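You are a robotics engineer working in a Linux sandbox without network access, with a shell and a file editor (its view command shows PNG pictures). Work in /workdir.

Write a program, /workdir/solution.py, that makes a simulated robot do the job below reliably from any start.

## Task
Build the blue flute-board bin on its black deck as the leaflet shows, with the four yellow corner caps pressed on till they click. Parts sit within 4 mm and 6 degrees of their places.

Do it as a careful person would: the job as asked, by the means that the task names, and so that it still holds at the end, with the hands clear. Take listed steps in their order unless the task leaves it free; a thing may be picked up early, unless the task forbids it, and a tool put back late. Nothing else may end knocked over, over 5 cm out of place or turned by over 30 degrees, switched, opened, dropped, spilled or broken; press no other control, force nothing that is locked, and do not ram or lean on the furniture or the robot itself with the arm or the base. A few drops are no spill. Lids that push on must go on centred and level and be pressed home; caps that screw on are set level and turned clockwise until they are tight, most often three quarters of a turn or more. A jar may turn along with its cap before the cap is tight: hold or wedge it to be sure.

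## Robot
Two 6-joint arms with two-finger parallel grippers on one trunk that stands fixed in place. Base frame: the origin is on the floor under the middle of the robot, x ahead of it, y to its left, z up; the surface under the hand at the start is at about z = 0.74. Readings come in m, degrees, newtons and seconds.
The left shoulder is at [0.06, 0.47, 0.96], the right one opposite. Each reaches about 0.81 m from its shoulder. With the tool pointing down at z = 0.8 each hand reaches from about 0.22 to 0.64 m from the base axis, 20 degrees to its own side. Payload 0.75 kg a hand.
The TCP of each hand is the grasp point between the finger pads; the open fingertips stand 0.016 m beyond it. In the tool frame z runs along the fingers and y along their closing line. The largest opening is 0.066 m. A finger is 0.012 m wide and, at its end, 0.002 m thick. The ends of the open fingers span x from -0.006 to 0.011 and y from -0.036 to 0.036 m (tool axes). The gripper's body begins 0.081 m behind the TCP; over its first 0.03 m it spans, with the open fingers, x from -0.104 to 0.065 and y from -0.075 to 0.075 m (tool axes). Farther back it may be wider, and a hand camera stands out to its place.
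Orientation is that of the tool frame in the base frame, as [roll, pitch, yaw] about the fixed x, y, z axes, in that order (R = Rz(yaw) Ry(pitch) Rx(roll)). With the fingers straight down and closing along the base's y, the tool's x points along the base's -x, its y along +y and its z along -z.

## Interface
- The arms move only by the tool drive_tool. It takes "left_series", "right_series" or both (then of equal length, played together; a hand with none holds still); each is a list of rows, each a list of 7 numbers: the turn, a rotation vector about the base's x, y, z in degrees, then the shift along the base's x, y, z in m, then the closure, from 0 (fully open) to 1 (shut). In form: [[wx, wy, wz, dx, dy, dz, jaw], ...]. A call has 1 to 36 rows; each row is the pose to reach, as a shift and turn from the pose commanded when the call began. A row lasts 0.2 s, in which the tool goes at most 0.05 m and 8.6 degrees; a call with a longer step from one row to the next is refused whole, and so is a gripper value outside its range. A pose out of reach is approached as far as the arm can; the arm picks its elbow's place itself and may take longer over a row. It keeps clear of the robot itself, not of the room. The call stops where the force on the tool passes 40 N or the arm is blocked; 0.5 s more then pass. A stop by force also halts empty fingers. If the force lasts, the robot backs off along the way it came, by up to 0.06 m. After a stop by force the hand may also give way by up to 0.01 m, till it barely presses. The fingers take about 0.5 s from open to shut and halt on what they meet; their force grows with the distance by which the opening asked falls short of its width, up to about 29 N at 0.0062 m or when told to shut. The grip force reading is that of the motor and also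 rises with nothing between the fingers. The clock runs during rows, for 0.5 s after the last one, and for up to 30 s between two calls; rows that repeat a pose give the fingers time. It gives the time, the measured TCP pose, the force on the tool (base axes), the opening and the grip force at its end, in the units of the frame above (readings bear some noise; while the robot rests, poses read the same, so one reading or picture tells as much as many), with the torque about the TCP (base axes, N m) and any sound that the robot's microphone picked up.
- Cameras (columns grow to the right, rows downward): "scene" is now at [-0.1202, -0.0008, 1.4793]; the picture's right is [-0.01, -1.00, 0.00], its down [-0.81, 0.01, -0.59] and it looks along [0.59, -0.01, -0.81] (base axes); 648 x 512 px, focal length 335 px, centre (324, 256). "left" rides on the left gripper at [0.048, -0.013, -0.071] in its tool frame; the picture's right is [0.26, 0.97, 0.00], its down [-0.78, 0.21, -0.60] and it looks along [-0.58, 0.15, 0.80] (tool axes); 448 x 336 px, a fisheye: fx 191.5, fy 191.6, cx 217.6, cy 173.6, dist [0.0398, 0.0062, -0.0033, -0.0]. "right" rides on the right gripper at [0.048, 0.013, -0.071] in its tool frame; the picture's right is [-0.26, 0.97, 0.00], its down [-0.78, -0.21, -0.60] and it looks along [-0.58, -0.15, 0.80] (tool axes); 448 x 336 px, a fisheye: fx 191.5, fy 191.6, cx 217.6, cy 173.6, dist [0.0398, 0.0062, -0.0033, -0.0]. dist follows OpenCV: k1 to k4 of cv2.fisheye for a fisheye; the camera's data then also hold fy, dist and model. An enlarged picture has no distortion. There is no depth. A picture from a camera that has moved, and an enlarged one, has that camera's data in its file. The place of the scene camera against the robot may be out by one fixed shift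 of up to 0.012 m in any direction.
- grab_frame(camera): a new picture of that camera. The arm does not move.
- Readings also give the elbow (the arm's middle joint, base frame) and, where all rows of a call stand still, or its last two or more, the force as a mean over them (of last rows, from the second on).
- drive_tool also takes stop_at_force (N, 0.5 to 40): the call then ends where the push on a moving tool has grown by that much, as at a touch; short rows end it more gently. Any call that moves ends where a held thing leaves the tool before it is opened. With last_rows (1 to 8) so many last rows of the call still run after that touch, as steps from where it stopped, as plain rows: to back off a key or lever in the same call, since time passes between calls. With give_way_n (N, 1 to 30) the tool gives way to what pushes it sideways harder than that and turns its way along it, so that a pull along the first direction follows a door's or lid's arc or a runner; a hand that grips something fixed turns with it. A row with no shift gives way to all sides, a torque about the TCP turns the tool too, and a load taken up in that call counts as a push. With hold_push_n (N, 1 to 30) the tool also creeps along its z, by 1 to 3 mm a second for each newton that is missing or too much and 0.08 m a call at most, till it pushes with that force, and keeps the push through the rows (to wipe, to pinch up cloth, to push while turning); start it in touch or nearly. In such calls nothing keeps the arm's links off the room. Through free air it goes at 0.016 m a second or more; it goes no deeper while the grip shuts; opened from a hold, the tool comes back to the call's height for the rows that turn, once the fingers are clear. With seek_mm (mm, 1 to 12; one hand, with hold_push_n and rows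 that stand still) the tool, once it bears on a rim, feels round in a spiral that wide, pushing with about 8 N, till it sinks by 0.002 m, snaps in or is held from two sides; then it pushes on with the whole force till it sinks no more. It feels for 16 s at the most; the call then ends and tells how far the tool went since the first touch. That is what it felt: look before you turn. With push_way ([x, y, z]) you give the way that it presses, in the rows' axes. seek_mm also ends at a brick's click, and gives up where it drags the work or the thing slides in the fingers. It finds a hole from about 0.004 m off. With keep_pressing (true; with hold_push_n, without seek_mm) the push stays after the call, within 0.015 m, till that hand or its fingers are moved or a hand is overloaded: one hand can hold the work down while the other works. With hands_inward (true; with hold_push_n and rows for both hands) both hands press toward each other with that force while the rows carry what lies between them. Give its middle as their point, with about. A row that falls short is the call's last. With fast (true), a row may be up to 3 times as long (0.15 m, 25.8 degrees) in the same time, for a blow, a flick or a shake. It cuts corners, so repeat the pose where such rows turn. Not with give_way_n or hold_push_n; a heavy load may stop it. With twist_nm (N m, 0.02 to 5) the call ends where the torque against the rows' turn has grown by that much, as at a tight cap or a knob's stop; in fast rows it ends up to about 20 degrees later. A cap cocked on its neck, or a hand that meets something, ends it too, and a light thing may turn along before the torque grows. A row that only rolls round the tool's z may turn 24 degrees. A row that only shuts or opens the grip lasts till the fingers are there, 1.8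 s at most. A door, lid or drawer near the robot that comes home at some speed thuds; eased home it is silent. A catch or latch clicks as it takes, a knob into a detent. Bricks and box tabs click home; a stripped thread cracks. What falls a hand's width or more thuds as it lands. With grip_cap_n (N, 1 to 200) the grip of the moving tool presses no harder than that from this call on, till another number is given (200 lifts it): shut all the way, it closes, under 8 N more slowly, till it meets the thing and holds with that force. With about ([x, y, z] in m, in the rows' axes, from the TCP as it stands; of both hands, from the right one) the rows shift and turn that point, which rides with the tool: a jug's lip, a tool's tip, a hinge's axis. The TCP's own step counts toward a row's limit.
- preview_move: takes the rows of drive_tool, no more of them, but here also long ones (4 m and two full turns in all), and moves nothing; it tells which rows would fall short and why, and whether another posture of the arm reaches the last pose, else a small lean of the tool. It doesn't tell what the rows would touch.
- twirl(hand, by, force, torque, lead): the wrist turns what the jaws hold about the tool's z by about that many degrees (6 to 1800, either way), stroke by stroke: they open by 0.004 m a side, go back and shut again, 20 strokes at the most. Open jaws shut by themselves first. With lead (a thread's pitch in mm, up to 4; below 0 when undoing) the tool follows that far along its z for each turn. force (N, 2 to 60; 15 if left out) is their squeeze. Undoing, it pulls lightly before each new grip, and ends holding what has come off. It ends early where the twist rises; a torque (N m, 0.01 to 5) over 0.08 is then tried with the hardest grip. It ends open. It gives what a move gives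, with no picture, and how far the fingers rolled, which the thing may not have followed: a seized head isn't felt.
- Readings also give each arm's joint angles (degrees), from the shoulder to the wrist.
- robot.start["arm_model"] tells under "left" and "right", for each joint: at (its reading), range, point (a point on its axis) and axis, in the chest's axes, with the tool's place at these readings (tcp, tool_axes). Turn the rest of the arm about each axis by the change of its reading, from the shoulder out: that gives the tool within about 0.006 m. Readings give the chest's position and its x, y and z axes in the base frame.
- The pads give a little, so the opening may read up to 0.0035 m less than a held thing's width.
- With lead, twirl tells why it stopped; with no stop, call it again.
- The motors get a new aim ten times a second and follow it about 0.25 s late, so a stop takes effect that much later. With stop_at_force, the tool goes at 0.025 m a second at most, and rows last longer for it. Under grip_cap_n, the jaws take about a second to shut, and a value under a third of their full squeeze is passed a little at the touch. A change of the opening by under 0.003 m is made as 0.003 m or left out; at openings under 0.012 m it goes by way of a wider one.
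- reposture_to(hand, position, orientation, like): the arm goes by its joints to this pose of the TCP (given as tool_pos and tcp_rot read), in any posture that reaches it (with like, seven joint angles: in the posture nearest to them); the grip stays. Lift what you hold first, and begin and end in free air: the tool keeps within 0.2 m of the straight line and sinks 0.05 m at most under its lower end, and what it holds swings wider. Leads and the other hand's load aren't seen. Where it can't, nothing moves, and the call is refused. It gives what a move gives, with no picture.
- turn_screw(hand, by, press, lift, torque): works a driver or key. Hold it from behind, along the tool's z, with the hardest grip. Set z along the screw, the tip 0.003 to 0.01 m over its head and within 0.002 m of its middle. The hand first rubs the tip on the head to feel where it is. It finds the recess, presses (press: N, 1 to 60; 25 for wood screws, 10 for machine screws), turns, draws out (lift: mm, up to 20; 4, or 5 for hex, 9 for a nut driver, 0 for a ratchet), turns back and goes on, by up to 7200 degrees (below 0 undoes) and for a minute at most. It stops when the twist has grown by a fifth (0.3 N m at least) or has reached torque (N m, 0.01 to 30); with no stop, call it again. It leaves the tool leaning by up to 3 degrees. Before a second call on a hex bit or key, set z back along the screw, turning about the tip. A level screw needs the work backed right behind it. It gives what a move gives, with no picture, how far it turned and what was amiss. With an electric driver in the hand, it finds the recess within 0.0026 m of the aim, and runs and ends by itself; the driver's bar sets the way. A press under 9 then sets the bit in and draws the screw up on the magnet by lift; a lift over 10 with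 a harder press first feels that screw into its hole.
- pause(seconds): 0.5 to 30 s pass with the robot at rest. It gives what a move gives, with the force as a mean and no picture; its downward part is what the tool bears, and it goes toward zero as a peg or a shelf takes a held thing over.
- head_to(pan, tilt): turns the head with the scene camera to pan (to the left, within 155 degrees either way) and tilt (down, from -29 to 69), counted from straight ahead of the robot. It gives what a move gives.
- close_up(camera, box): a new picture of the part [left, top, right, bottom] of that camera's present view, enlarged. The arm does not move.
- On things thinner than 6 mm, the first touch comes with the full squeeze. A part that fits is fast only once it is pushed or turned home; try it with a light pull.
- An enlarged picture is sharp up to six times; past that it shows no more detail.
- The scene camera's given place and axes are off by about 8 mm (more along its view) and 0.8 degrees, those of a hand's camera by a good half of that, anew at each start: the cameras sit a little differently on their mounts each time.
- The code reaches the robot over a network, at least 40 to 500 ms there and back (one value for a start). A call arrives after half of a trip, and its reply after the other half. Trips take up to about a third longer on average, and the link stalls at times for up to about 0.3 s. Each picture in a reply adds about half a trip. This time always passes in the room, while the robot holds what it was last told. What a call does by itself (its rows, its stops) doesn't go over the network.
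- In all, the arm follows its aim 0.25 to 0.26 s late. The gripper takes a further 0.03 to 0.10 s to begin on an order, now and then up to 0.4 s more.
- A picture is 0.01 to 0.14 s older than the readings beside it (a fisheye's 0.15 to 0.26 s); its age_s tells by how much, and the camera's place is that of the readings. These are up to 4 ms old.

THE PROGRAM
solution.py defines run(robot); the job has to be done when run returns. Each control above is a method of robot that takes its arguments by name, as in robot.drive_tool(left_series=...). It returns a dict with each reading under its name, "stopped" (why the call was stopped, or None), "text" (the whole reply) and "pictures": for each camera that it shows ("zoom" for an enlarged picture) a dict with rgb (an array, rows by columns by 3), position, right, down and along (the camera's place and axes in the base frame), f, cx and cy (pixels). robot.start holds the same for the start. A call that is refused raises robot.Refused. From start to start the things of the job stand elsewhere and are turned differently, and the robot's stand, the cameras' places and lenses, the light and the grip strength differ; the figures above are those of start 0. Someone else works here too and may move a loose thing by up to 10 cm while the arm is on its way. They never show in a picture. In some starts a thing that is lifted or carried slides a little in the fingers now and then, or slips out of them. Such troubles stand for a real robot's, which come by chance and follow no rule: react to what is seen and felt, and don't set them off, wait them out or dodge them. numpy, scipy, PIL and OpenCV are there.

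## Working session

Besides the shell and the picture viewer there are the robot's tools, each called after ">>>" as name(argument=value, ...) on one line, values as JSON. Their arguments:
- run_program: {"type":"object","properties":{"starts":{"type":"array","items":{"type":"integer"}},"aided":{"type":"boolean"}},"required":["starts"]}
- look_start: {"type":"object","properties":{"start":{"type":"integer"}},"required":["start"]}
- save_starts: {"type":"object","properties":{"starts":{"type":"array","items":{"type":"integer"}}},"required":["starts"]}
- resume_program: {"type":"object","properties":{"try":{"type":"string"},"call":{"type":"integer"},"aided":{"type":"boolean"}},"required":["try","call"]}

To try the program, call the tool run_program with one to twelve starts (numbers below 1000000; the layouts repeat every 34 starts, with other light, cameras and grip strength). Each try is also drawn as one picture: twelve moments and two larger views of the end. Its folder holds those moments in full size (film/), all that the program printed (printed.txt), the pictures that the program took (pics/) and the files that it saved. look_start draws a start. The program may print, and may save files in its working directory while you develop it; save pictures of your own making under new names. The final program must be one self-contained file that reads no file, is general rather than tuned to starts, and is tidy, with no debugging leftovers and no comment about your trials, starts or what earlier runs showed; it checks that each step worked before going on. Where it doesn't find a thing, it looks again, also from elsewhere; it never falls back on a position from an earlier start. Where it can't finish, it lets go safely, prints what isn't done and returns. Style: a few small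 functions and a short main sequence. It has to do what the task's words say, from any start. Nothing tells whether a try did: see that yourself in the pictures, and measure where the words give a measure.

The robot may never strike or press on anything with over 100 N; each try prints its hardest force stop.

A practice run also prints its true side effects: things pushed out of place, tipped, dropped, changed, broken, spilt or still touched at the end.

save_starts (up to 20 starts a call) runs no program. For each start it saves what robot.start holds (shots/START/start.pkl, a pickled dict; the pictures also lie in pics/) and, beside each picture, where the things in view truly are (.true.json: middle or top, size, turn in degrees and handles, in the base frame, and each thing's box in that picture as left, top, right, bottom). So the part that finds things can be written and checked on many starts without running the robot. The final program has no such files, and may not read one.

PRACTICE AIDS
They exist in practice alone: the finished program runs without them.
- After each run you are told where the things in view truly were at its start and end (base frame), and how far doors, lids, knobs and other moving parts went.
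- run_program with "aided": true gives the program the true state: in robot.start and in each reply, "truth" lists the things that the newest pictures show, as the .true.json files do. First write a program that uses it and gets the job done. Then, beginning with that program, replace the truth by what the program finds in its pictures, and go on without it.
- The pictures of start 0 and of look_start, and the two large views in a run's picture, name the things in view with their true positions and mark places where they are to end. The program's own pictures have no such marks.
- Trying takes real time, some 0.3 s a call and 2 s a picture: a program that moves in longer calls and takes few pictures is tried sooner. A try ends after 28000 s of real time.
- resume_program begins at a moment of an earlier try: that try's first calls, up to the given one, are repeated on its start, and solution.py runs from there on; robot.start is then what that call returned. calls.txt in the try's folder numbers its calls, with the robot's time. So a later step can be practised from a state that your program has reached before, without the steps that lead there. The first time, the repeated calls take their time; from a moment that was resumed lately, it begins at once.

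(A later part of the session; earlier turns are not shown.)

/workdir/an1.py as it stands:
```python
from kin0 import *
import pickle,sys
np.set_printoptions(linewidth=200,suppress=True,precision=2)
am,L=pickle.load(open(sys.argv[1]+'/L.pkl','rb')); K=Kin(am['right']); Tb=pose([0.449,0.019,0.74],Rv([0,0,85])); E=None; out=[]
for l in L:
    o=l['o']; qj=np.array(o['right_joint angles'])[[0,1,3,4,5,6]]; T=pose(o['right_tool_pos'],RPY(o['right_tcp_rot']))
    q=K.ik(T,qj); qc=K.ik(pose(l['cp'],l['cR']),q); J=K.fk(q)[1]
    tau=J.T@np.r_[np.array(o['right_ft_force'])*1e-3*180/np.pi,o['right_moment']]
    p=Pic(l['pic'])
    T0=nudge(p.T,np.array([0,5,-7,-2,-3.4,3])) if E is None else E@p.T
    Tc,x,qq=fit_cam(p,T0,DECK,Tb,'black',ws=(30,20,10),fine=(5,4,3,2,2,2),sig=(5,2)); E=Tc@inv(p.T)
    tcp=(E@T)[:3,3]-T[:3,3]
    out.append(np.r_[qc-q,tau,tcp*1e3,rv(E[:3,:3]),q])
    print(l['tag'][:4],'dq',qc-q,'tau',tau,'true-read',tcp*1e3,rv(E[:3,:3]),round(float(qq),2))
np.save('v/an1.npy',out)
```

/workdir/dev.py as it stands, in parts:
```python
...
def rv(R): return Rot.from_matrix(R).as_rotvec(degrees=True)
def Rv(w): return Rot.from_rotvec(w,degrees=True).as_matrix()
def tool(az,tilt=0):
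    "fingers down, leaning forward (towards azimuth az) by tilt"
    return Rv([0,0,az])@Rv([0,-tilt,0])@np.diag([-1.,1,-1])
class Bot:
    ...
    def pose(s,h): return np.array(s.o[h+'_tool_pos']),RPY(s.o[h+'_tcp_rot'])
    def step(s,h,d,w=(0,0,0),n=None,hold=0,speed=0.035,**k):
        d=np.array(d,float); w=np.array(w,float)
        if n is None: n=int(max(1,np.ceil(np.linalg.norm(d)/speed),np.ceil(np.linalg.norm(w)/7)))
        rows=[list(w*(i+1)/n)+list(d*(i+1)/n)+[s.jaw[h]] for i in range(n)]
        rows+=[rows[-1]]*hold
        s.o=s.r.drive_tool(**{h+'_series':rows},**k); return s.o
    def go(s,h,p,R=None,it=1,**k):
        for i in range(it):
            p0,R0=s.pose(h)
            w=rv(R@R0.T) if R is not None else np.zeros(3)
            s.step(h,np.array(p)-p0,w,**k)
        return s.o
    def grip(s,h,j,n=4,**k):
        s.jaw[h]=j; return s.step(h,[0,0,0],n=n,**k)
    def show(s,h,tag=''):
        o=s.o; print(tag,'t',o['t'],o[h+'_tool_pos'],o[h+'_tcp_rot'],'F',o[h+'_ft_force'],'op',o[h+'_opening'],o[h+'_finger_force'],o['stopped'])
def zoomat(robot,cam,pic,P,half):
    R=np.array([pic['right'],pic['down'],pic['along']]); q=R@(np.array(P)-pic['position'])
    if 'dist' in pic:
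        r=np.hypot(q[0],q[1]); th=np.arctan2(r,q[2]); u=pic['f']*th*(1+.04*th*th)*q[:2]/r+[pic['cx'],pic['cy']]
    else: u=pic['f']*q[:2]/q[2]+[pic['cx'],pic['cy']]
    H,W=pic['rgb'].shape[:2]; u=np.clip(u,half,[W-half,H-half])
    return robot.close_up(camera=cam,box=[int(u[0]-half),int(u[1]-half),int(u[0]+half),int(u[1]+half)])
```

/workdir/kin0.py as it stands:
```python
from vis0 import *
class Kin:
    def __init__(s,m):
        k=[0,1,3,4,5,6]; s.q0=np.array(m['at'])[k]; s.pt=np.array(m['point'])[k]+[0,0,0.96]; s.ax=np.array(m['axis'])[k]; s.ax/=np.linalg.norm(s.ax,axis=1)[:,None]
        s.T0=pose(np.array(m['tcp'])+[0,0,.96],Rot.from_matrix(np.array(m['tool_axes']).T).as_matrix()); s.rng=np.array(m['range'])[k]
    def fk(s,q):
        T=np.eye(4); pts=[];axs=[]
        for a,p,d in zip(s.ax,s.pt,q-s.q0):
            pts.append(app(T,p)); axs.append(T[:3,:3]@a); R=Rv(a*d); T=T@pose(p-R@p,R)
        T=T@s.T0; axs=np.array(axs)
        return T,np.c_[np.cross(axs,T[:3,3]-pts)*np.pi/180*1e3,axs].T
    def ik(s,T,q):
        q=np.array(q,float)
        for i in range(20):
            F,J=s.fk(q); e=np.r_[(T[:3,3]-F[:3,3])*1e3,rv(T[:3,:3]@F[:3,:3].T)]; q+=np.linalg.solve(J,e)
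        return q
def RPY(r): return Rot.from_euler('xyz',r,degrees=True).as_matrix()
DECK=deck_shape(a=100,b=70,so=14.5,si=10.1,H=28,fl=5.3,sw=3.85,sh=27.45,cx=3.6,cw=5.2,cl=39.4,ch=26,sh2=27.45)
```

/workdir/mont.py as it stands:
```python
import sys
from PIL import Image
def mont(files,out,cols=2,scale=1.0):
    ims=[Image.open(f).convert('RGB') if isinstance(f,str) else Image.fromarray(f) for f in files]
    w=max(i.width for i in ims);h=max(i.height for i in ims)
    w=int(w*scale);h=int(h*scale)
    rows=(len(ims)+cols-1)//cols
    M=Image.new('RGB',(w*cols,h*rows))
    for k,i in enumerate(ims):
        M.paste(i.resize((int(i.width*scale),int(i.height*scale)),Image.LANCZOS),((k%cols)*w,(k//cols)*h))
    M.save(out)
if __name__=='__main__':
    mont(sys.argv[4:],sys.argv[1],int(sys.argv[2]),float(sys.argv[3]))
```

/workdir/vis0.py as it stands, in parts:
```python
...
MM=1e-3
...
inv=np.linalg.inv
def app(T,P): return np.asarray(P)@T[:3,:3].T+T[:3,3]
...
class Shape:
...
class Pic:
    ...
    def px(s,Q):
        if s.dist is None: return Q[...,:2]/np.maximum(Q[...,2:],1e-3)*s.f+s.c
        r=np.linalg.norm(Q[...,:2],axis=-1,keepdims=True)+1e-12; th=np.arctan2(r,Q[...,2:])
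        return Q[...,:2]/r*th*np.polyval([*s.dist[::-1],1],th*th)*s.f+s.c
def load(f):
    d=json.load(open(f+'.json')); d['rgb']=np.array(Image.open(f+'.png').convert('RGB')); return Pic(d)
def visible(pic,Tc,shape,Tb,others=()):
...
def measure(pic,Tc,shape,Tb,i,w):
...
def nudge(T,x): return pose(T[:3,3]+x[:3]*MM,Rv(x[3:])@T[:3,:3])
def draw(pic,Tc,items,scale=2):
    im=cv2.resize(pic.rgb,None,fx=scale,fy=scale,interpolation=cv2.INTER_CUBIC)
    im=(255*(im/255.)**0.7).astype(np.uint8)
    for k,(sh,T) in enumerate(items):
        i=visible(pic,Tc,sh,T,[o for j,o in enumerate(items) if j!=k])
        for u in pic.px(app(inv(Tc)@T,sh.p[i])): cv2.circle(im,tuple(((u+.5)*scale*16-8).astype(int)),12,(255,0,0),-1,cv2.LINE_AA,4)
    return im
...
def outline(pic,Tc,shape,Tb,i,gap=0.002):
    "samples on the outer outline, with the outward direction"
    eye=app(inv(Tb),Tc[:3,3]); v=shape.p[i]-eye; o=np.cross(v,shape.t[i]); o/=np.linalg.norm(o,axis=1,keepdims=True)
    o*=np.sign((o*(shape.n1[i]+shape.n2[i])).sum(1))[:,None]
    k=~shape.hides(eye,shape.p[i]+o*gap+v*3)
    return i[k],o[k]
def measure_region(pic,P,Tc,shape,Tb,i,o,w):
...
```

```bash
cd /workdir; d=$(ls -d runs/* | tail -1); time python3 an1.py $d | awk 'NR<22 || NR>35' | sed 's/  */ /g'
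```

```text
go dq [ 0.24 0.39 -0.41 -0.08 -0.99 -0.13] tau [0.71 2.11 5.23 0.16 3.5 0.01] true-read [ 3.21 1.06 -5.01] [-2.33 -3.63 2.01] 0.74
paus dq [ 0.17 0.3 -0.21 -0.09 -0.9 -0.2 ] tau [-0.53 2.01 4.84 -0.24 3.2 0.01] true-read [ 1.74 6.41 -6.74] [-2.18 -3.76 2.63] 0.75
paus dq [ 0.14 0.21 0. -0.08 -1.03 -0.23] tau [ 0.26 1.51 3.99 0.03 2.73 -0.02] true-read [ 1.73 6.47 -6.76] [-2.19 -3.77 2.63] 0.76
paus dq [ 0.15 0.26 -0.07 -0.11 -0.9 -0.11] tau [-0.12 0.72 2.63 -0.08 1.9 0.01] true-read [ 1.71 6.13 -6.8 ] [-2.21 -3.78 2.61] 0.76
paus dq [ 0.13 0.16 0.06 -0.11 -0.94 -0.13] tau [-0.02 0.11 1.76 -0.03 1.44 -0. ] true-read [ 1.68 6.1 -6.82] [-2.21 -3.77 2.61] 0.76
rand dq [ 0.15 -0.37 0.43 -0.38 -1.2 0.06] tau [0.11 0.65 2.06 0.1 1.52 0.06] true-read [ 1.71 6.22 -6.73] [-2.21 -3.76 2.63] 0.76
rand dq [ 0.36 0.38 -0.64 -0.72 -0.32 0.76] tau [-0.14 2.32 5.39 -0. 3.61 0.01] true-read [ 2.13 5.99 -6.49] [-2.18 -3.65 2.58] 0.71
rand dq [ 0.29 -2.4 1.24 -0.47 -1.59 0.47] tau [-0.52 -1. -5.13 -0.15 -3.75 -0.02] true-read [ 2.22 6.03 -6.85] [-2.08 -3.7 2.87] 0.72
rand dq [ 0.01 -0.88 0.04 -0.23 -0.69 0.1 ] tau [ 0. -0.35 -1.31 -0.03 -0.83 -0.01] true-read [ 1.31 5.8 -7.01] [-2.34 -3.69 2.7 ] 0.74
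rand dq [ 0.05 0.11 -0.08 -0.64 -0.69 0.5 ] tau [ 0.13 2.41 5.57 0.08 3.68 -0.02] true-read [ 1.84 6.29 -6.6 ] [-2.2 -3.79 2.64] 0.74
rand dq [ 0.21 -2.2 1.02 -0.2 -1.27 0.22] tau [ 0.15 -1.13 -5.01 0.03 -3.62 -0.06] true-read [ 2.08 5.98 -6.98] [-2.18 -3.71 2.78] 0.71
rand dq [ 0.2 -2.27 0.91 -0.43 -1.05 0.05] tau [-0.14 -1.11 -5.25 0.09 -3.76 0.02] true-read [ 1.81 6.38 -6.91] [-2.2 -3.68 2.81] 0.72
rand dq [ 0.02 0.3 -0.5 -0.28 -0.57 0.21] tau [ 0.15 2.47 5.32 -0.08 3.53 0.02] true-read [ 1.58 6.04 -6.64] [-2.19 -3.72 2.5 ] 0.73
rand dq [ 0.41 0.28 -0.41 -0.55 -0.44 0.7 ] tau [-0.1 2.01 5.31 -0.01 3.88 0.01] true-read [ 2.28 6.33 -6.63] [-2.22 -3.6 2.44] 0.73
rand dq [ 0.36 -2.45 1.15 -0.49 -1.29 0.53] tau [-0.24 -0.5 -4.41 -0.02 -3.43 -0.03] true-read [ 2.08 6.24 -6.82] [-2.12 -3.69 2.82] 0.71
rand dq [ 0.1 -2.04 0.37 -0.42 -0.98 0.31] tau [0.69 3.4 2.96 0.14 0.88 0.01] true-read [ 2.02 5.82 -7.25] [-2.23 -3.71 2.73] 0.7
rand dq [ 0.28 -0.05 0.13 -0.38 -0.68 0.12] tau [0.2 2.63 5.63 0.17 3.89 0.01] true-read [ 2.47 6.2 -6.46] [-2.2 -3.58 2.38] 0.73
rand dq [ 0.08 -2.45 1.2 -0.32 -1.38 0.08] tau [ 0.19 -1.43 -5.44 0.1 -4.09 0. ] true-read [ 2.6 6.18 -5.99] [-2.33 -3.51 2.56] 0.7
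rand dq [ 0.22 -0.63 -0.25 -0.33 -0.94 0.32] tau [ 0. 2.19 4.05 0.04 2.79 -0.03] true-read [ 1.67 5.81 -6.97] [-2.17 -3.75 2.62] 0.74
rand dq [-0. -2.12 0.59 -0.13 -0.79 0.01] tau [ 0.36 -1.41 -5.39 0.12 -3.81 -0.02] true-read [ 1.88 6.37 -6.91] [-2.11 -3.74 2.81] 0.72
rand dq [ 0.09 0.33 -0.41 -0.23 -0.39 0.4 ] tau [-0.27 2.43 5.67 -0.08 3.81 -0. ] true-read [ 1.62 5.8 -6.99] [-2.14 -3.78 2.58] 0.74
ax0 dq [ 0.05 -1.4 -0.33 -0.41 -0.77 0.21] tau [0.07 3.16 3.18 0.01 1.16 0.05] true-read [ 1.83 6.39 -6.6 ] [-2.19 -3.59 2.89] 0.68
ax0 dq [ 0.05 -0.65 -0.43 -0.39 -0.62 0.29] tau [ 0.74 2.38 4.06 0.14 2.28 -0.02] true-read [ 2.07 6.48 -6.38] [-2.2 -3.53 2.8 ] 0.71
ax0 dq [ 0.06 -0. 0.15 -0.35 -1.14 0.26] tau [0.36 2.19 5.09 0.03 3.31 0.03] true-read [ 2.42 6.47 -6.49] [-2.21 -3.41 2.7 ] 0.72
ax0 dq [ 0.39 -0.66 0.82 -0.42 -1.26 0.61] tau [-0.86 -2.26 -3.64 -0.27 -2. -0.03] true-read [ 2.89 6. -5.9 ] [-2.21 -3.48 2.73] 0.71
ax0 dq [ 0.27 -1.42 0.9 -0.56 -1.19 0.57] tau [-0.17 -1.62 -4.13 0.04 -2.68 0.04] true-read [ 2.22 6.48 -6.09] [-2.19 -3.54 2.8 ] 0.71
ax0 dq [ 0.37 -2.13 1.18 -0.51 -1.35 0.56] tau [ 0.05 -1.9 -5.27 0.11 -3.51 -0. ] true-read [ 1.85 6.46 -6.4 ] [-2.18 -3.61 2.88] 0.68
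ax0 dq [ 0.33 -2.43 1.26 -0.52 -1.33 0.64] tau [-0.25 -0.85 -5.12 0.01 -3.74 0.01] true-read [ 2.11 6.16 -6.74] [-2.16 -3.67 2.92] 0.7
ax0 dq [ 0.33 -2.35 1.26 -0.55 -1.4 0.65] tau [-0.44 -0.98 -5.15 -0.09 -3.67 -0.02] true-read [ 1.79 6.41 -6.49] [-2.12 -3.68 2.96] 0.71
ax0 dq [ 0.28 -2.29 1.13 -0.54 -1.33 0.51] tau [-0.5 -0.33 -4.64 -0.14 -3.5 0. ] true-read [ 2.1 6.31 -6.81] [-2.06 -3.68 2.99] 0.73
ax0 dq [-0.04 -1.64 -0. -0.46 -0.85 0.15] tau [0.36 2.38 1.84 0.09 0.37 0. ] true-read [ 1.82 6.22 -6.67] [-2.08 -3.67 2.98] 0.74
ax0 dq [-0.02 -0.95 0.31 -0.41 -1.15 0.23] tau [ 0.07 2.69 4.2 -0.07 2.19 -0.02] true-read [ 1.65 6.29 -6.66] [-2.12 -3.68 2.9 ] 0.72
ax0 dq [ 0.04 -0.29 0.1 -0.36 -1. 0.26] tau [ 0.12 2.16 4.69 -0.02 2.85 -0. ] true-read [ 1.68 6.58 -6.6 ] [-2.16 -3.73 2.84] 0.74
ax1 dq [ 0.32 0.09 0.1 -0.47 -0.88 0.57] tau [-0.7 1.9 5.19 -0.26 3.44 -0.01] true-read [ 1.6 6.21 -6.43] [-2.18 -3.8 2.75] 0.75
ax1 dq [ 0.3 -0.07 0.21 -0.46 -0.92 0.54] tau [ 0.02 2.19 5.41 0. 3.57 -0.03] true-read [ 1.33 6.53 -6.52] [-2.2 -3.81 2.72] 0.76
ax1 dq [ 0.32 -0.09 0.28 -0.58 -0.98 0.6 ] tau [-0.53 1.52 4.64 -0.1 3.26 0.03] true-read [ 1.48 6.65 -6.49] [-2.19 -3.83 2.66] 0.77
ax1 dq [-0.02 -0.96 1.23 -0.47 -1.36 0.23] tau [ 0.61 -2.14 -3.59 0.26 -2.04 0.03] true-read [ 1.37 6.86 -6.36] [-2.15 -3.82 2.72] 0.77
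ax1 dq [-0.04 -1.89 1.07 -0.37 -1.27 0.19] tau [ 0.49 -1.55 -4.84 0.12 -3.28 0. ] true-read [ 1.68 6.44 -6.5 ] [-2.13 -3.75 2.83] 0.73
ax1 dq [-0.07 -2.22 0.87 -0.31 -1.24 0.14] tau [ 0.69 -0.91 -4.95 0.19 -3.61 0.01] true-read [ 1.36 6.89 -6.62] [-2.15 -3.72 2.91] 0.72
ax1 dq [ 0. -2.41 1.26 -0.3 -1.44 0.22] tau [ 0.67 -1.22 -5.29 0.19 -3.72 0. ] true-read [ 1.87 6.44 -6.54] [-2.17 -3.69 2.94] 0.68
ax1 dq [ 0.04 -2.34 1.1 -0.41 -1.26 0.31] tau [ 0.41 -0.82 -5.02 0.1 -3.62 -0.01] true-read [ 2.01 6.46 -6.41] [-2.17 -3.64 2.97] 0.67
ax1 dq [ 0.09 -2.17 0.8 -0.41 -1.13 0.37] tau [ 0.57 -0.55 -4.75 0.13 -3.43 -0. ] true-read [ 2.02 6.31 -6.61] [-2.19 -3.62 3.04] 0.69
ax1 dq [ 0.36 -1.35 -0.18 -0.5 -0.78 0.67] tau [-0.72 2.83 3.4 -0.31 1.45 -0.05] true-read [ 1.7 6.15 -6.67] [-2.21 -3.64 2.99] 0.7
ax1 dq [ 0.44 -0.59 0.02 -0.52 -0.82 0.73] tau [ 0.06 2.78 4.78 0.01 2.62 -0.01] true-read [ 1.65 6.52 -6.48] [-2.2 -3.68 2.89] 0.67
ax1 dq [ 0.45 -0.02 0.17 -0.6 -0.96 0.76] tau [-0.25 1.33 4.54 -0.05 3.08 0.01] true-read [ 1.74 6.63 -6.44] [-2.21 -3.73 2.77] 0.74
ax2 dq [ 0.38 -0.28 0.34 -0.57 -0.96 0.66] tau [-0.15 2.53 5.25 -0.06 3.2 -0.03] true-read [ 1.6 6.66 -6.36] [-2.22 -3.79 2.75] 0.75
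ax2 dq [ 0.31 -0.66 0.42 -0.51 -1.06 0.58] tau [-0.3 2.02 4.5 -0.11 2.79 -0.04] true-read [ 1.62 6.79 -6.42] [-2.22 -3.78 2.73] 0.76
ax2 dq [ 0.35 -0.86 0.27 -0.6 -0.92 0.65] tau [-0.24 2.82 4.52 -0.07 2.47 0. ] true-read [ 1.59 6.51 -6.4 ] [-2.23 -3.8 2.7 ] 0.75
ax2 dq [ 0.31 -0.63 0.87 -0.53 -1.34 0.58] tau [-0.45 -0.99 -0.7 -0.11 -0.02 -0.02] true-read [ 1.46 6.7 -6.53] [-2.23 -3.81 2.69] 0.75
ax2 dq [ 0.33 -0.34 1.2 -0.58 -1.46 0.61] tau [-0.48 -2.26 -2.67 -0.11 -1.14 0. ] true-read [ 1.68 6.81 -6.32] [-2.2 -3.74 2.71] 0.75
ax2 dq [ 0.3 -0.08 1. -0.49 -1.31 0.56] tau [-0.58 -2.56 -2.77 -0.12 -1.11 0.04] true-read [ 1.43 6.96 -6.09] [-2.19 -3.82 2.76] 0.75
ax2 dq [ 0.29 -0.07 1.35 -0.52 -1.47 0.55] tau [ 0.23 -3.09 -2.67 0.17 -0.76 0.04] true-read [ 1.63 6.72 -6.15] [-2.17 -3.69 2.78] 0.73
ax2 dq [ 0.28 0.09 1.11 -0.52 -1.39 0.56] tau [-0.07 -2.3 -2.32 0. -0.84 -0.01] true-read [ 1.79 6.75 -6.06] [-2.17 -3.68 2.84] 0.71
ax2 dq [ 0.28 0.11 1.05 -0.52 -1.35 0.55] tau [-0.14 -2.56 -2.3 -0.03 -0.68 -0.03] true-read [ 1.76 6.79 -6.21] [-2.15 -3.65 2.88] 0.71
ax2 dq [ 0.26 -0.23 0.58 -0.47 -0.95 0.52] tau [-0.21 0.56 2.04 -0.1 1.29 -0.03] true-read [ 1.67 6.75 -6.37] [-2.16 -3.68 2.89] 0.7
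ax2 dq [ 0.28 -0.52 0.14 -0.52 -0.82 0.57] tau [-0.01 0.89 1.94 0.04 1.1 0.03] true-read [ 1.51 6.59 -6.47] [-2.18 -3.73 2.9 ] 0.73
ax2 dq [ 0.29 -0.77 -0.01 -0.48 -0.82 0.56] tau [-0.08 2.62 4.1 0.04 2.19 0.02] true-read [ 1.68 6.57 -6.64] [-2.14 -3.78 2.87] 0.73
real	0m12.196s
user	0m12.008s
sys	0m0.250s
```

```bash
cd /workdir; cat > solution.py <<'EOF'
import sys,os,time,pickle
sys.path.insert(0,'/workdir')
from dev import *
def run(robot):
    b=Bot(robot); L=[]; h='right'
    b.go('left',[0.25,0.5,1.1])
    def rec(cam,half=None,off=-0.06):
        b.o=robot.pause(seconds=0.6); p,R=b.pose(h)
        pic=robot.grab_frame(camera=cam)['pictures'][cam]
        if half: pic=zoomat(robot,cam,pic,p+R[:,2]*off,half)['pictures']['zoom']
        L.append(dict(p=p,R=R,op=b.o[h+'_opening'],pic=pic))
    b.go(h,[0.33,-0.15,0.95],tool(20,0))
    for j in (0,0.35,0.7,0.94):
        b.grip(h,j); rec(h)
    b.grip(h,0.7)
    # tool z across the line of sight
    for az,t in [(0,-45),(90,0),(180,0),(-90,0)]:
        R=tool(0,-50)@Rv([0,0,{0:0,90:90,180:170,-90:-90}[az]])
        b.go(h,[0.25,-0.2,1.0],R,it=2); b.show(h); rec('scene',85)
    pickle.dump(L,open('L.pkl','wb'))
EOF
```

```text
(no output)
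```

>>> run_program(starts=[2], aided=true)

```text
start 2: the program ran to its end; ended at 34 s after 35 calls; force stops 0; side effects: none; picture: runs/009_start2/film.png
truly, at the start (base frame, m): bin deck middle [0.449, 0.019, 0.754], turned 85.0 degrees; grooved corner post middle [0.48, -0.224, 0.806], turned -119.0 degrees; grooved corner post middle [0.454, -0.272, 0.806], turned -29.0 degrees; grooved corner post middle [0.427, -0.32, 0.806], turned -119.0 degrees; grooved corner post middle [0.4, -0.368, 0.806], turned -29.0 degrees; long bin wall middle [0.485, 0.31, 0.791], turned -58.0 degrees; edge channel middle [0.621, -0.188, 0.748], turned -91.0 degrees; long bin wall middle [0.527, 0.337, 0.791], turned -58.0 degrees; edge channel middle [0.241, -0.347, 0.748], turned 97.0 degrees; short bin wall middle [0.358, 0.23, 0.793], turned -58.0 degrees; short bin wall middle [0.401, 0.256, 0.793], turned -58.0 degrees; short bin wall middle [0.443, 0.283, 0.793], turned -58.0 degrees; corner cap middle [0.548, -0.147, 0.748], turned -173.0 degrees; corner cap middle [0.225, -0.071, 0.748], turned -163.0 degrees; corner cap middle [0.289, -0.131, 0.748], turned 161.0 degrees; corner cap middle [0.37, -0.141, 0.748], turned -24.0 degrees
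truly, at the end (base frame, m): bin deck middle [0.449, 0.019, 0.754], turned 85.0 degrees; grooved corner post middle [0.48, -0.224, 0.806], turned -119.0 degrees; grooved corner post middle [0.454, -0.272, 0.806], turned -29.0 degrees; grooved corner post middle [0.427, -0.32, 0.806], turned -119.0 degrees; grooved corner post middle [0.4, -0.368, 0.806], turned -29.0 degrees; long bin wall middle [0.485, 0.31, 0.791], turned -58.0 degrees; edge channel middle [0.621, -0.188, 0.748], turned -91.0 degrees; long bin wall middle [0.527, 0.337, 0.791], turned -58.0 degrees; edge channel middle [0.241, -0.347, 0.748], turned 97.0 degrees; short bin wall middle [0.358, 0.23, 0.793], turned -58.0 degrees; short bin wall middle [0.401, 0.256, 0.793], turned -58.0 degrees; short bin wall middle [0.443, 0.283, 0.793], turned -58.0 degrees; corner cap middle [0.548, -0.147, 0.748], turned -173.0 degrees; corner cap middle [0.225, -0.071, 0.748], turned -163.0 degrees; corner cap middle [0.289, -0.131, 0.748], turned 161.0 degrees; corner cap middle [0.37, -0.141, 0.748], turned -24.0 degrees
 t 20.5 [0.2497, -0.1996, 1.0015] [-179.9, -50.0, 179.9] F [1.7, 1.9, 3.0] op 0.0199 0.0 None
 t 26.0 [0.2501, -0.2006, 0.9985] [-130.0, 0.2, 89.9] F [-1.8, -2.1, -0.3] op 0.0199 0.0 None
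 t 30.2 [0.249, -0.2009, 0.9988] [-140.6, 34.0, 56.3] F [-2.1, 0.0, 1.1] op 0.0199 0.1 None
 t 33.1 [0.2502, -0.2019, 0.9982] [-140.9, 34.2, 55.9] F [1.7, 1.5, 2.7] op 0.0199 0.0 None
```

```bash
cd /workdir; d=$(ls -d runs/* | tail -1); cat > an2.py <<'EOF'
from kin0 import *
from mont import mont
import pickle,sys
L=pickle.load(open(sys.argv[1]+'/L.pkl','rb')); ims=[]
for l in L[4:]:
    p=Pic(l['pic']); T=pose(l['p'],l['R']); Tc=nudge(p.T,np.array([ -3.4,-12.7,-6.6,0.79,-0.02,0.4 ]))
    T=nudge(T,np.array([2,6,-6,-2.2,-3.7,2.7]))
    eye=app(inv(T),Tc[:3,3]); ax=0 if abs(eye[1])>abs(eye[0]) else 1; print(eye.round(2))
    a,z=np.meshgrid(np.arange(-130,130,.4),np.arange(-230,30,.4)); P=np.zeros((*a.shape,3)); P[...,ax]=a*MM; P[...,2]=z*MM
    u=p.px(app(inv(Tc)@T,P)).astype(np.float32); im=cv2.remap(p.rgb,u[...,0],u[...,1],cv2.INTER_CUBIC); im=(255*(im/255.)**.6).astype(np.uint8)
    for v in range(-120,130,20): x=int((v+130)/.4); im[::4,x]=(255,0,0); cv2.putText(im,str(v),(x-10,640),0,.4,(255,255,0))
    for v in range(-220,30,20): y=int((v+230)/.4); im[y,::4]=(255,0,0); cv2.putText(im,str(v),(0,y),0,.4,(255,255,0))
    cv2.putText(im,'xy'[ax],(600,30),0,1,(255,255,0)); ims.append(im)
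mont(ims,'v/a.png',2,1)
mont([l['pic']['rgb'] for l in L[:4]],'v/b.png',2,1.5); print([l['op'] for l in L])
EOF
python3 an2.py $d
```

```text
[ 0.61  0.17 -0.07]
[ 0.17 -0.61 -0.08]
[-0.32 -0.54 -0.08]
[-0.33 -0.54 -0.08]
[0.0661, 0.0431, 0.0199, 0.0039, 0.0199, 0.0199, 0.0199, 0.0199]
```

View /workdir/v/a.png

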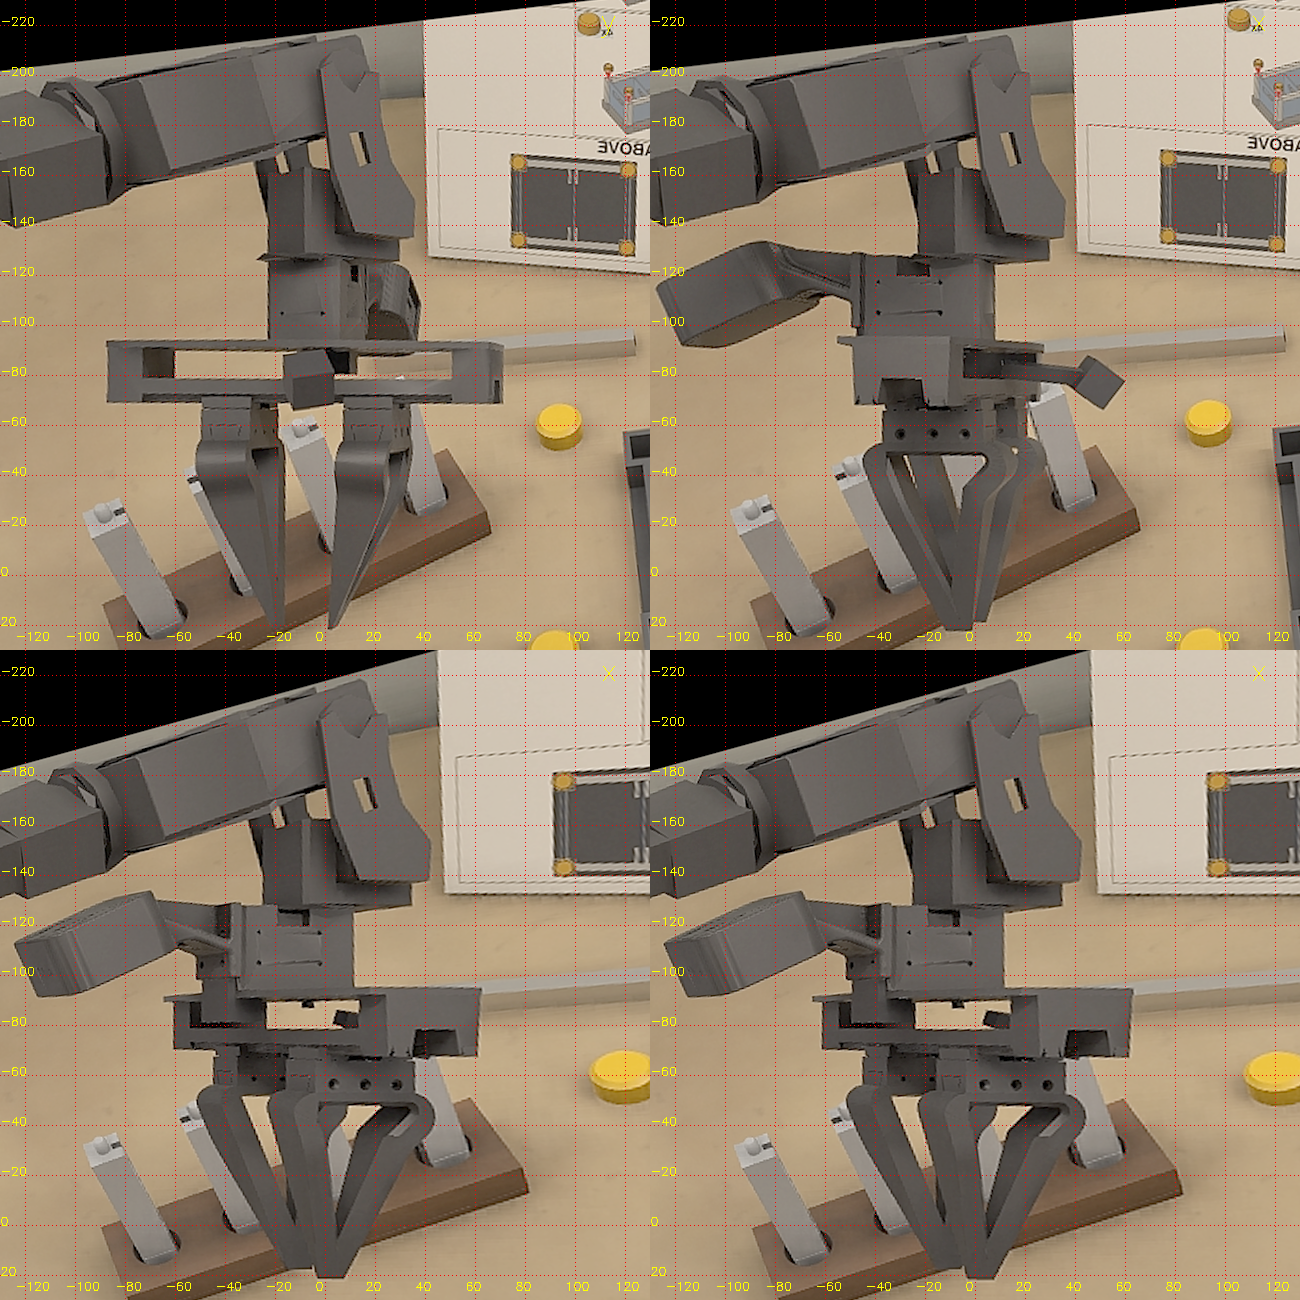

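View /workdir/v/b.png

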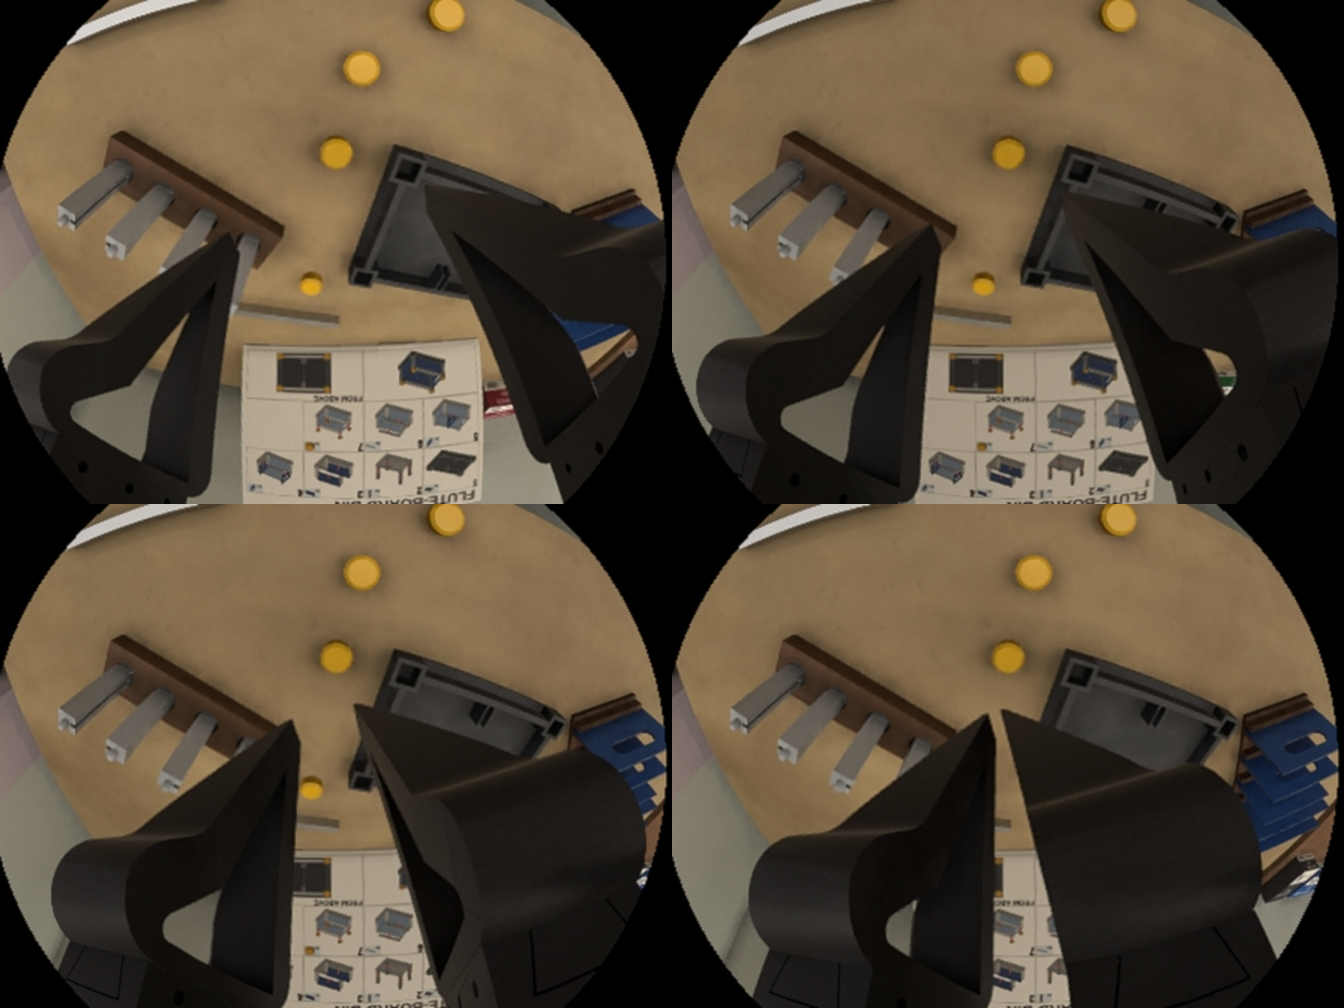

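```bash
cd /workdir; cat > cal3.py <<'EOF'
from kin0 import *
from mont import mont
import pickle
np.set_printoptions(linewidth=200,suppress=True,precision=2)
L=pickle.load(open('runs/009_start2/L.pkl','rb'))
views=[]
for l in L[:4]:
    p=Pic(l['pic']); views.append((p,inv(pose(l['p'],l['R']))@p.T,l['op'],0))
for s in range(20):
    d=pickle.load(open(f'shots/{s}/start.pkl','rb'))
    for h in ('left','right'):
        p=Pic(d['pictures'][h]); views.append((p,inv(pose(d[h+'_tool_pos'],RPY(d[h+'_tcp_rot'])))@p.T,d[h+'_opening'],len(views)-3))
nc=views[-1][3]+1
th=np.array([-4,6,0,2,-22,20,0,17,16.])
def corners(th,op,sg):
    g=op*500; return np.array([[x,sg*(g+y),z] for z,k in ((th[8],0),(-30,4)) for x in th[k:k+2] for y in th[k+2:k+4]])*MM
def weights(C,P):
    t=(P[:,2]-C[0,2])/(C[4,2]-C[0,2]); lo=C[0]+(C[4]-C[0])*t[:,None]; hi=C[3]+(C[7]-C[3])*t[:,None]
    a=(P[:,0]-lo[:,0])/(hi[:,0]-lo[:,0]); b=(P[:,1]-lo[:,1])/(hi[:,1]-lo[:,1])
    return np.stack([u*v*w for u in (1-t,t) for v in (1-a,a) for w in (1-b,b)],1)
X=np.zeros((nc,6))
for it,w in enumerate((25,20,15,10,6,5,4,3,3,2,2)):
    N=9+6*nc; H=np.zeros((N,N)); g=np.zeros(N); Q=[]
    for p,T0,op,c in views:
        Tc=nudge(T0,X[c]); f=cv2.GaussianBlur(p.rgb.astype(np.float32),(0,0),.8).max(2); P=np.clip((70-f)/25,0,1)
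        for sg in (1,-1):
            C=corners(th,op,sg); sh=Shape([C],0.001); I=np.eye(4); i=visible(p,Tc,sh,I); i=i[sh.p[i,2]>-0.027]; i,o=outline(p,Tc,sh,I,i,0.0005)
            m,n,wt=measure_region(p,P,Tc,sh,I,i,o,w) if w>5 else measure(p,Tc,sh,I,i,w)
            Wt=weights(C,sh.p[i]); F=lambda th,x:((p.px(app(inv(nudge(T0,x)),Wt@corners(th,op,sg)))-m)*n).sum(1)
            r=F(th,X[c]); J=np.zeros((len(i),N))
            for k in range(9): J[:,k]=(F(th+np.eye(9)[k]*.01,X[c])-r)/.01
            for k in range(6): J[:,9+6*c+k]=(F(th,X[c]+np.eye(6)[k]*.01)-r)/.01
            W=wt/(1+(r/(w/4))**2)/(w/4)**2*.2; H+=J.T@(J*W[:,None]); g+=J.T@(W*r); Q.append((abs(r)<.7).mean())
    pr=np.r_[np.full(8,.02),100,np.tile(1/np.repeat([2.5,.3],3)**2,nc)]; x=-np.linalg.solve(H+np.diag(pr),g+pr*np.r_[np.zeros(9),X.ravel()]); th+=x[:9]; X+=x[9:].reshape(-1,6)
    print(w,th,np.mean(Q).round(2))
print(X.std(0),X[0], X[1::2].mean(0),X[2::2].mean(0)); print(views[4][1],views[5][1])
mont([draw(p,nudge(T0,X[c]),[(Shape([corners(th,op,sg)],.001),np.eye(4)) for sg in (1,-1)],1.5) for p,T0,op,c in [views[k] for k in (0,2,4,10)]],'v/a.png',2,1)
EOF
python3 cal3.py
```

```text
25 [ -2.82   6.67   0.24   2.91 -18.84  17.32   2.95  22.19  16.  ] 0.1
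20 [ -2.18   7.08   0.08   1.85 -18.43  16.78   4.08  22.23  16.  ] 0.3
15 [ -1.95   7.32   0.06   1.31 -18.3   16.81   4.43  21.96  16.  ] 0.49
10 [ -1.88   7.39   0.11   1.1  -18.34  16.72   4.58  22.11  16.01] 0.64
6 [ -1.94   7.29   0.19   1.13 -18.4   16.53   4.66  22.37  16.02] 0.74
5 [ -2.23   7.57  -0.01   1.49 -19.12  16.63   4.77  22.43  16.05] 0.39
4 [ -2.27   7.53  -0.     1.59 -19.12  16.6    4.75  22.49  16.08] 0.88
3 [ -2.33   7.46   0.04   1.66 -19.09  16.59   4.74  22.42  16.12] 0.93
3 [ -2.35   7.44   0.06   1.69 -19.1   16.6    4.74  22.38  16.16] 0.94
2 [ -2.4    7.38   0.09   1.75 -19.08  16.61   4.74  22.28  16.2 ] 0.95
2 [ -2.42   7.36   0.11   1.78 -19.11  16.62   4.75  22.26  16.25] 0.95
[4.35 2.87 4.88 0.18 0.18 0.3 ] [-2.24 -1.99  4.38 -0.45  0.18 -0.44] [-0.03 -0.07 -1.18 -0.06 -0.06  0.01] [ 0.14 -0.19 -0.36 -0.04  0.04  0.09]
[[ 0.26 -0.78 -0.58  0.05]
 [ 0.97  0.21  0.15 -0.01]
 [ 0.   -0.6   0.8  -0.07]
 [ 0.    0.    0.    1.  ]] [[-0.26 -0.78 -0.58  0.05]
 [ 0.97 -0.2  -0.15  0.01]
 [ 0.   -0.6   0.8  -0.07]
 [ 0.    0.    0.    1.  ]]
```

View /workdir/v/a.png

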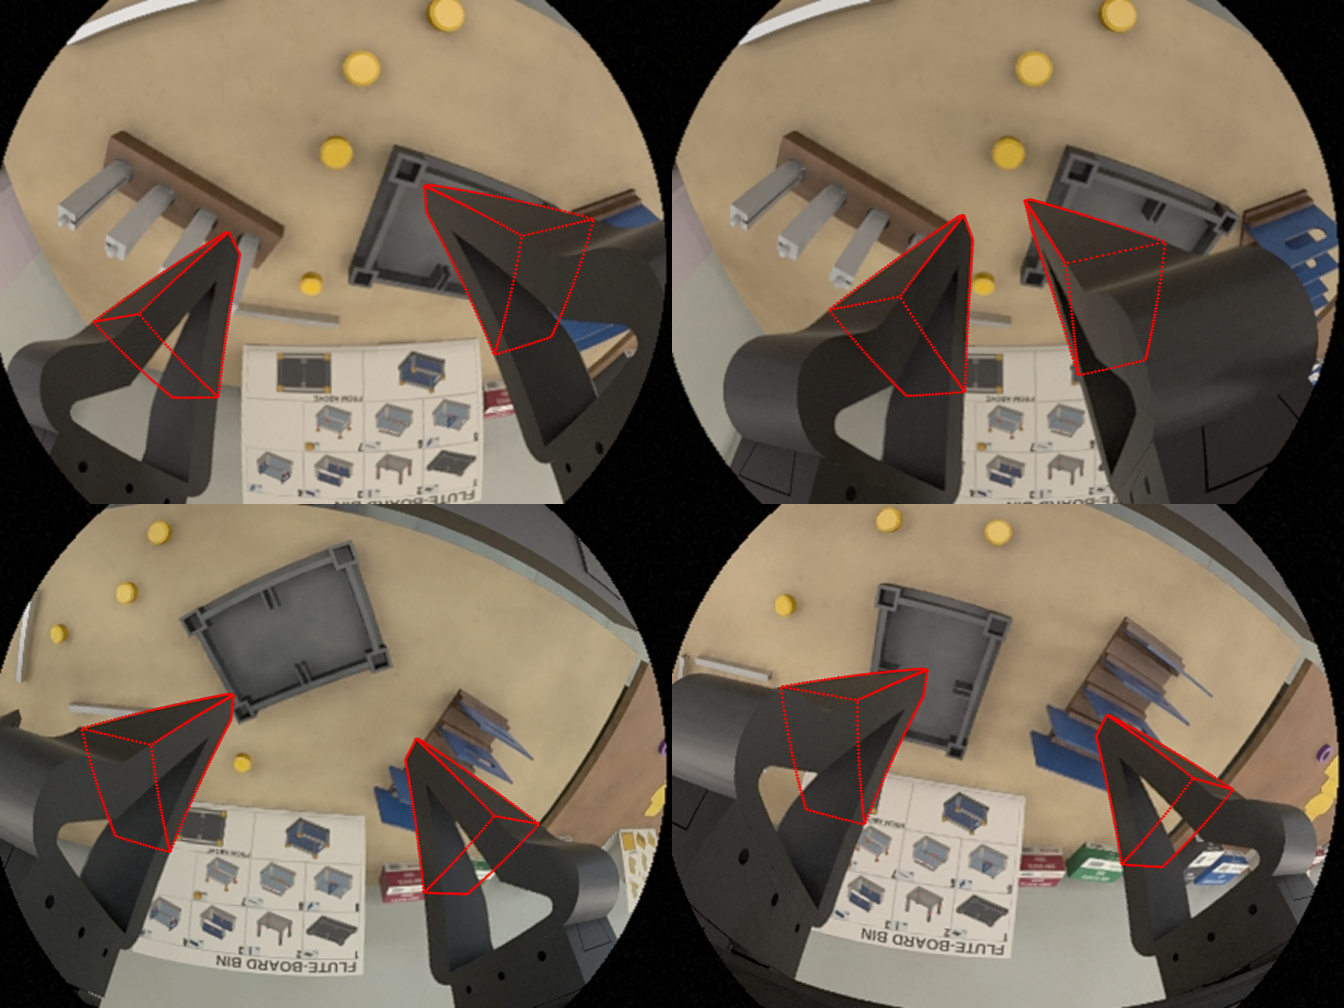

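```bash
cd /workdir; cat > solution.py <<'EOF'
import sys,os,time,pickle
sys.path.insert(0,'/workdir')
from dev import *
from kin0 import Kin,pose,inv
def run(robot):
    b=Bot(robot); L=[]; h='right'; K=Kin(robot.start['arm_model'][h])
    cp,_=b.pose(h); cR=tool(0)
    P=np.array([0.38,-0.10,0.90]); R=tool(50,10)
    b.step(h,P-cp,rv(R@cR.T),hold=2)
    qc=K.ik(pose(P,R),np.array(b.o[h+'_joint angles'])[[0,1,3,4,5,6]])
    def js(qs,tag):
        nonlocal qc
        T0=K.fk(qc)[0]; rows=[]
        for q in qs:
            T=K.fk(q)[0]; rows.append([*rv(T[:3,:3]@T0[:3,:3].T),*(T[:3,3]-T0[:3,3]),0])
        b.o=robot.drive_tool(right_series=rows); qc=np.array(qs[-1]); L.append((tag,qc,{k:v for k,v in b.o.items() if k not in('pictures','truth','text')}))
    for grp,st in (([0,1],[0.05,0.25]),([2,5],[0.15,0.06]),([3,4],[0.06,0.08])):
        d=np.zeros(6); d[grp]=st
        for sg,n in ((1,12),(-1,18),(1,18),(-1,12)):
            for i in range(n): js([qc+d*sg],'s')
    pickle.dump((robot.start['arm_model'],L),open('L.pkl','wb'))
EOF
cat > an3.py <<'EOF'
from kin0 import *
import pickle,sys
import matplotlib; matplotlib.use('Agg'); import matplotlib.pyplot as plt
am,L=pickle.load(open(sys.argv[1]+'/L.pkl','rb')); K=Kin(am['right'])
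QC=[];Q=[]
for tag,qc,o in L:
    qj=np.array(o['right_joint angles'])[[0,1,3,4,5,6]]; T=pose(o['right_tool_pos'],RPY(o['right_tcp_rot']))
    F,J=K.fk(qj); e=np.r_[(T[:3,3]-F[:3,3])*1e3,rv(T[:3,:3]@F[:3,:3].T)]
    q=qj+np.linalg.solve(J.T@J+np.eye(6),J.T@e); QC.append(qc); Q.append(q)
print(e.round(2))
QC=np.array(QC);Q=np.array(Q); f,a=plt.subplots(3,2,figsize=(13,9))
for j in range(6): x=a.flat[j]; x.plot(QC[:,j],'-',lw=.6); x.plot(Q[:,j],'.-',ms=3,lw=.5); x.set_title(str(j)); x.grid()
plt.tight_layout(); plt.savefig('v/a.png',dpi=90)
EOF
python3 -c "import matplotlib; print(matplotlib.__version__)"
```

```text
Traceback (most recent call last):
  File "<string>", line 1, in <module>
    import matplotlib; print(matplotlib.__version__)
    ^^^^^^^^^^^^^^^^^
ModuleNotFoundError: No module named 'matplotlib'
```

>>> run_program(starts=[2], aided=true)

```text
start 2: the program ran to its end; ended at 142 s after 181 calls; force stops 0; side effects: none; picture: runs/010_start2/film.png
truly, at the start (base frame, m): bin deck middle [0.449, 0.019, 0.754], turned 85.0 degrees; grooved corner post middle [0.48, -0.224, 0.806], turned -119.0 degrees; grooved corner post middle [0.454, -0.272, 0.806], turned -29.0 degrees; grooved corner post middle [0.427, -0.32, 0.806], turned -119.0 degrees; grooved corner post middle [0.4, -0.368, 0.806], turned -29.0 degrees; long bin wall middle [0.485, 0.31, 0.791], turned -58.0 degrees; edge channel middle [0.621, -0.188, 0.748], turned -91.0 degrees; long bin wall middle [0.527, 0.337, 0.791], turned -58.0 degrees; edge channel middle [0.241, -0.347, 0.748], turned 97.0 degrees; short bin wall middle [0.358, 0.23, 0.793], turned -58.0 degrees; short bin wall middle [0.401, 0.256, 0.793], turned -58.0 degrees; short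 bin wall middle [0.443, 0.283, 0.793], turned -58.0 degrees; corner cap middle [0.548, -0.147, 0.748], turned -173.0 degrees; corner cap middle [0.225, -0.071, 0.748], turned -163.0 degrees; corner cap middle [0.289, -0.131, 0.748], turned 161.0 degrees; corner cap middle [0.37, -0.141, 0.748], turned -24.0 degrees
truly, at the end (base frame, m): bin deck middle [0.449, 0.019, 0.754], turned 85.0 degrees; grooved corner post middle [0.48, -0.224, 0.806], turned -119.0 degrees; grooved corner post middle [0.454, -0.272, 0.806], turned -29.0 degrees; grooved corner post middle [0.427, -0.32, 0.806], turned -119.0 degrees; grooved corner post middle [0.4, -0.368, 0.806], turned -29.0 degrees; long bin wall middle [0.485, 0.31, 0.791], turned -58.0 degrees; edge channel middle [0.621, -0.188, 0.748], turned -91.0 degrees; long bin wall middle [0.527, 0.337, 0.791], turned -58.0 degrees; edge channel middle [0.241, -0.347, 0.748], turned 97.0 degrees; short bin wall middle [0.358, 0.23, 0.793], turned -58.0 degrees; short bin wall middle [0.401, 0.256, 0.793], turned -58.0 degrees; short bin wall middle [0.443, 0.283, 0.793], turned -58.0 degrees; corner cap middle [0.548, -0.147, 0.748], turned -173.0 degrees; corner cap middle [0.225, -0.071, 0.748], turned -163.0 degrees; corner cap middle [0.289, -0.131, 0.748], turned 161.0 degrees; corner cap middle [0.37, -0.141, 0.748], turned -24.0 degrees
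```

```bash
cd /workdir; d=$(ls -d runs/* | tail -1); python3 an3.py $d
```

```text
Traceback (most recent call last):
  File "/workdir/an3.py", line 3, in <module>
    import matplotlib; matplotlib.use('Agg'); import matplotlib.pyplot as plt
    ^^^^^^^^^^^^^^^^^
ModuleNotFoundError: No module named 'matplotlib'
```

```bash
cd /workdir; cat > plot.py <<'EOF'
import numpy as np, cv2
COL=[(200,0,0),(0,0,220),(0,150,0),(200,120,0),(150,0,150),(0,150,150)]
def plot(series,title='',W=600,H=280):
    im=np.full((H,W,3),255,np.uint8); S=[(np.arange(len(s)),np.array(s)) if not isinstance(s,tuple) else (np.array(s[0]),np.array(s[1])) for s in series]
    x0,x1=min(s[0].min() for s in S),max(s[0].max() for s in S); y0,y1=min(s[1].min() for s in S),max(s[1].max() for s in S)+1e-9
    X=lambda x:45+(x-x0)/(x1-x0+1e-12)*(W-55); Y=lambda y:H-20-(y-y0)/(y1-y0)*(H-35)
    for y in np.linspace(y0,y1,6): cv2.line(im,(45,int(Y(y))),(W,int(Y(y))),(220,220,220)); cv2.putText(im,'%.2f'%y,(0,int(Y(y))+4),0,.38,(0,0,0))
    for x in np.linspace(x0,x1,7): cv2.putText(im,'%.4g'%x,(int(X(x))-15,H-4),0,.38,(0,0,0))
    for (x,y),c in zip(S,COL*3):
        P=np.c_[X(x),Y(y)].astype(np.int32); cv2.polylines(im,[P],False,c,1,cv2.LINE_AA)
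        for p in P: cv2.circle(im,tuple(p),1,c,-1)
    cv2.putText(im,title,(60,12),0,.45,(0,0,0)); return im
EOF
sed -i '/matplotlib/d;/^QC=np.array/,$d' an3.py; cat >> an3.py <<'EOF'
from plot import plot
from mont import mont
QC=np.array(QC);Q=np.array(Q); sl=[slice(0,60),slice(0,60),slice(60,120),slice(120,180),slice(120,180),slice(60,120)]
mont([plot([QC[sl[j],j],Q[sl[j],j]],str(j)) for j in range(6)],'v/a.png',2)
EOF
python3 an3.py runs/010_start2
```

```text
[ 0.02 -0.04 -0.44 -0.05  0.03 -0.01]
```

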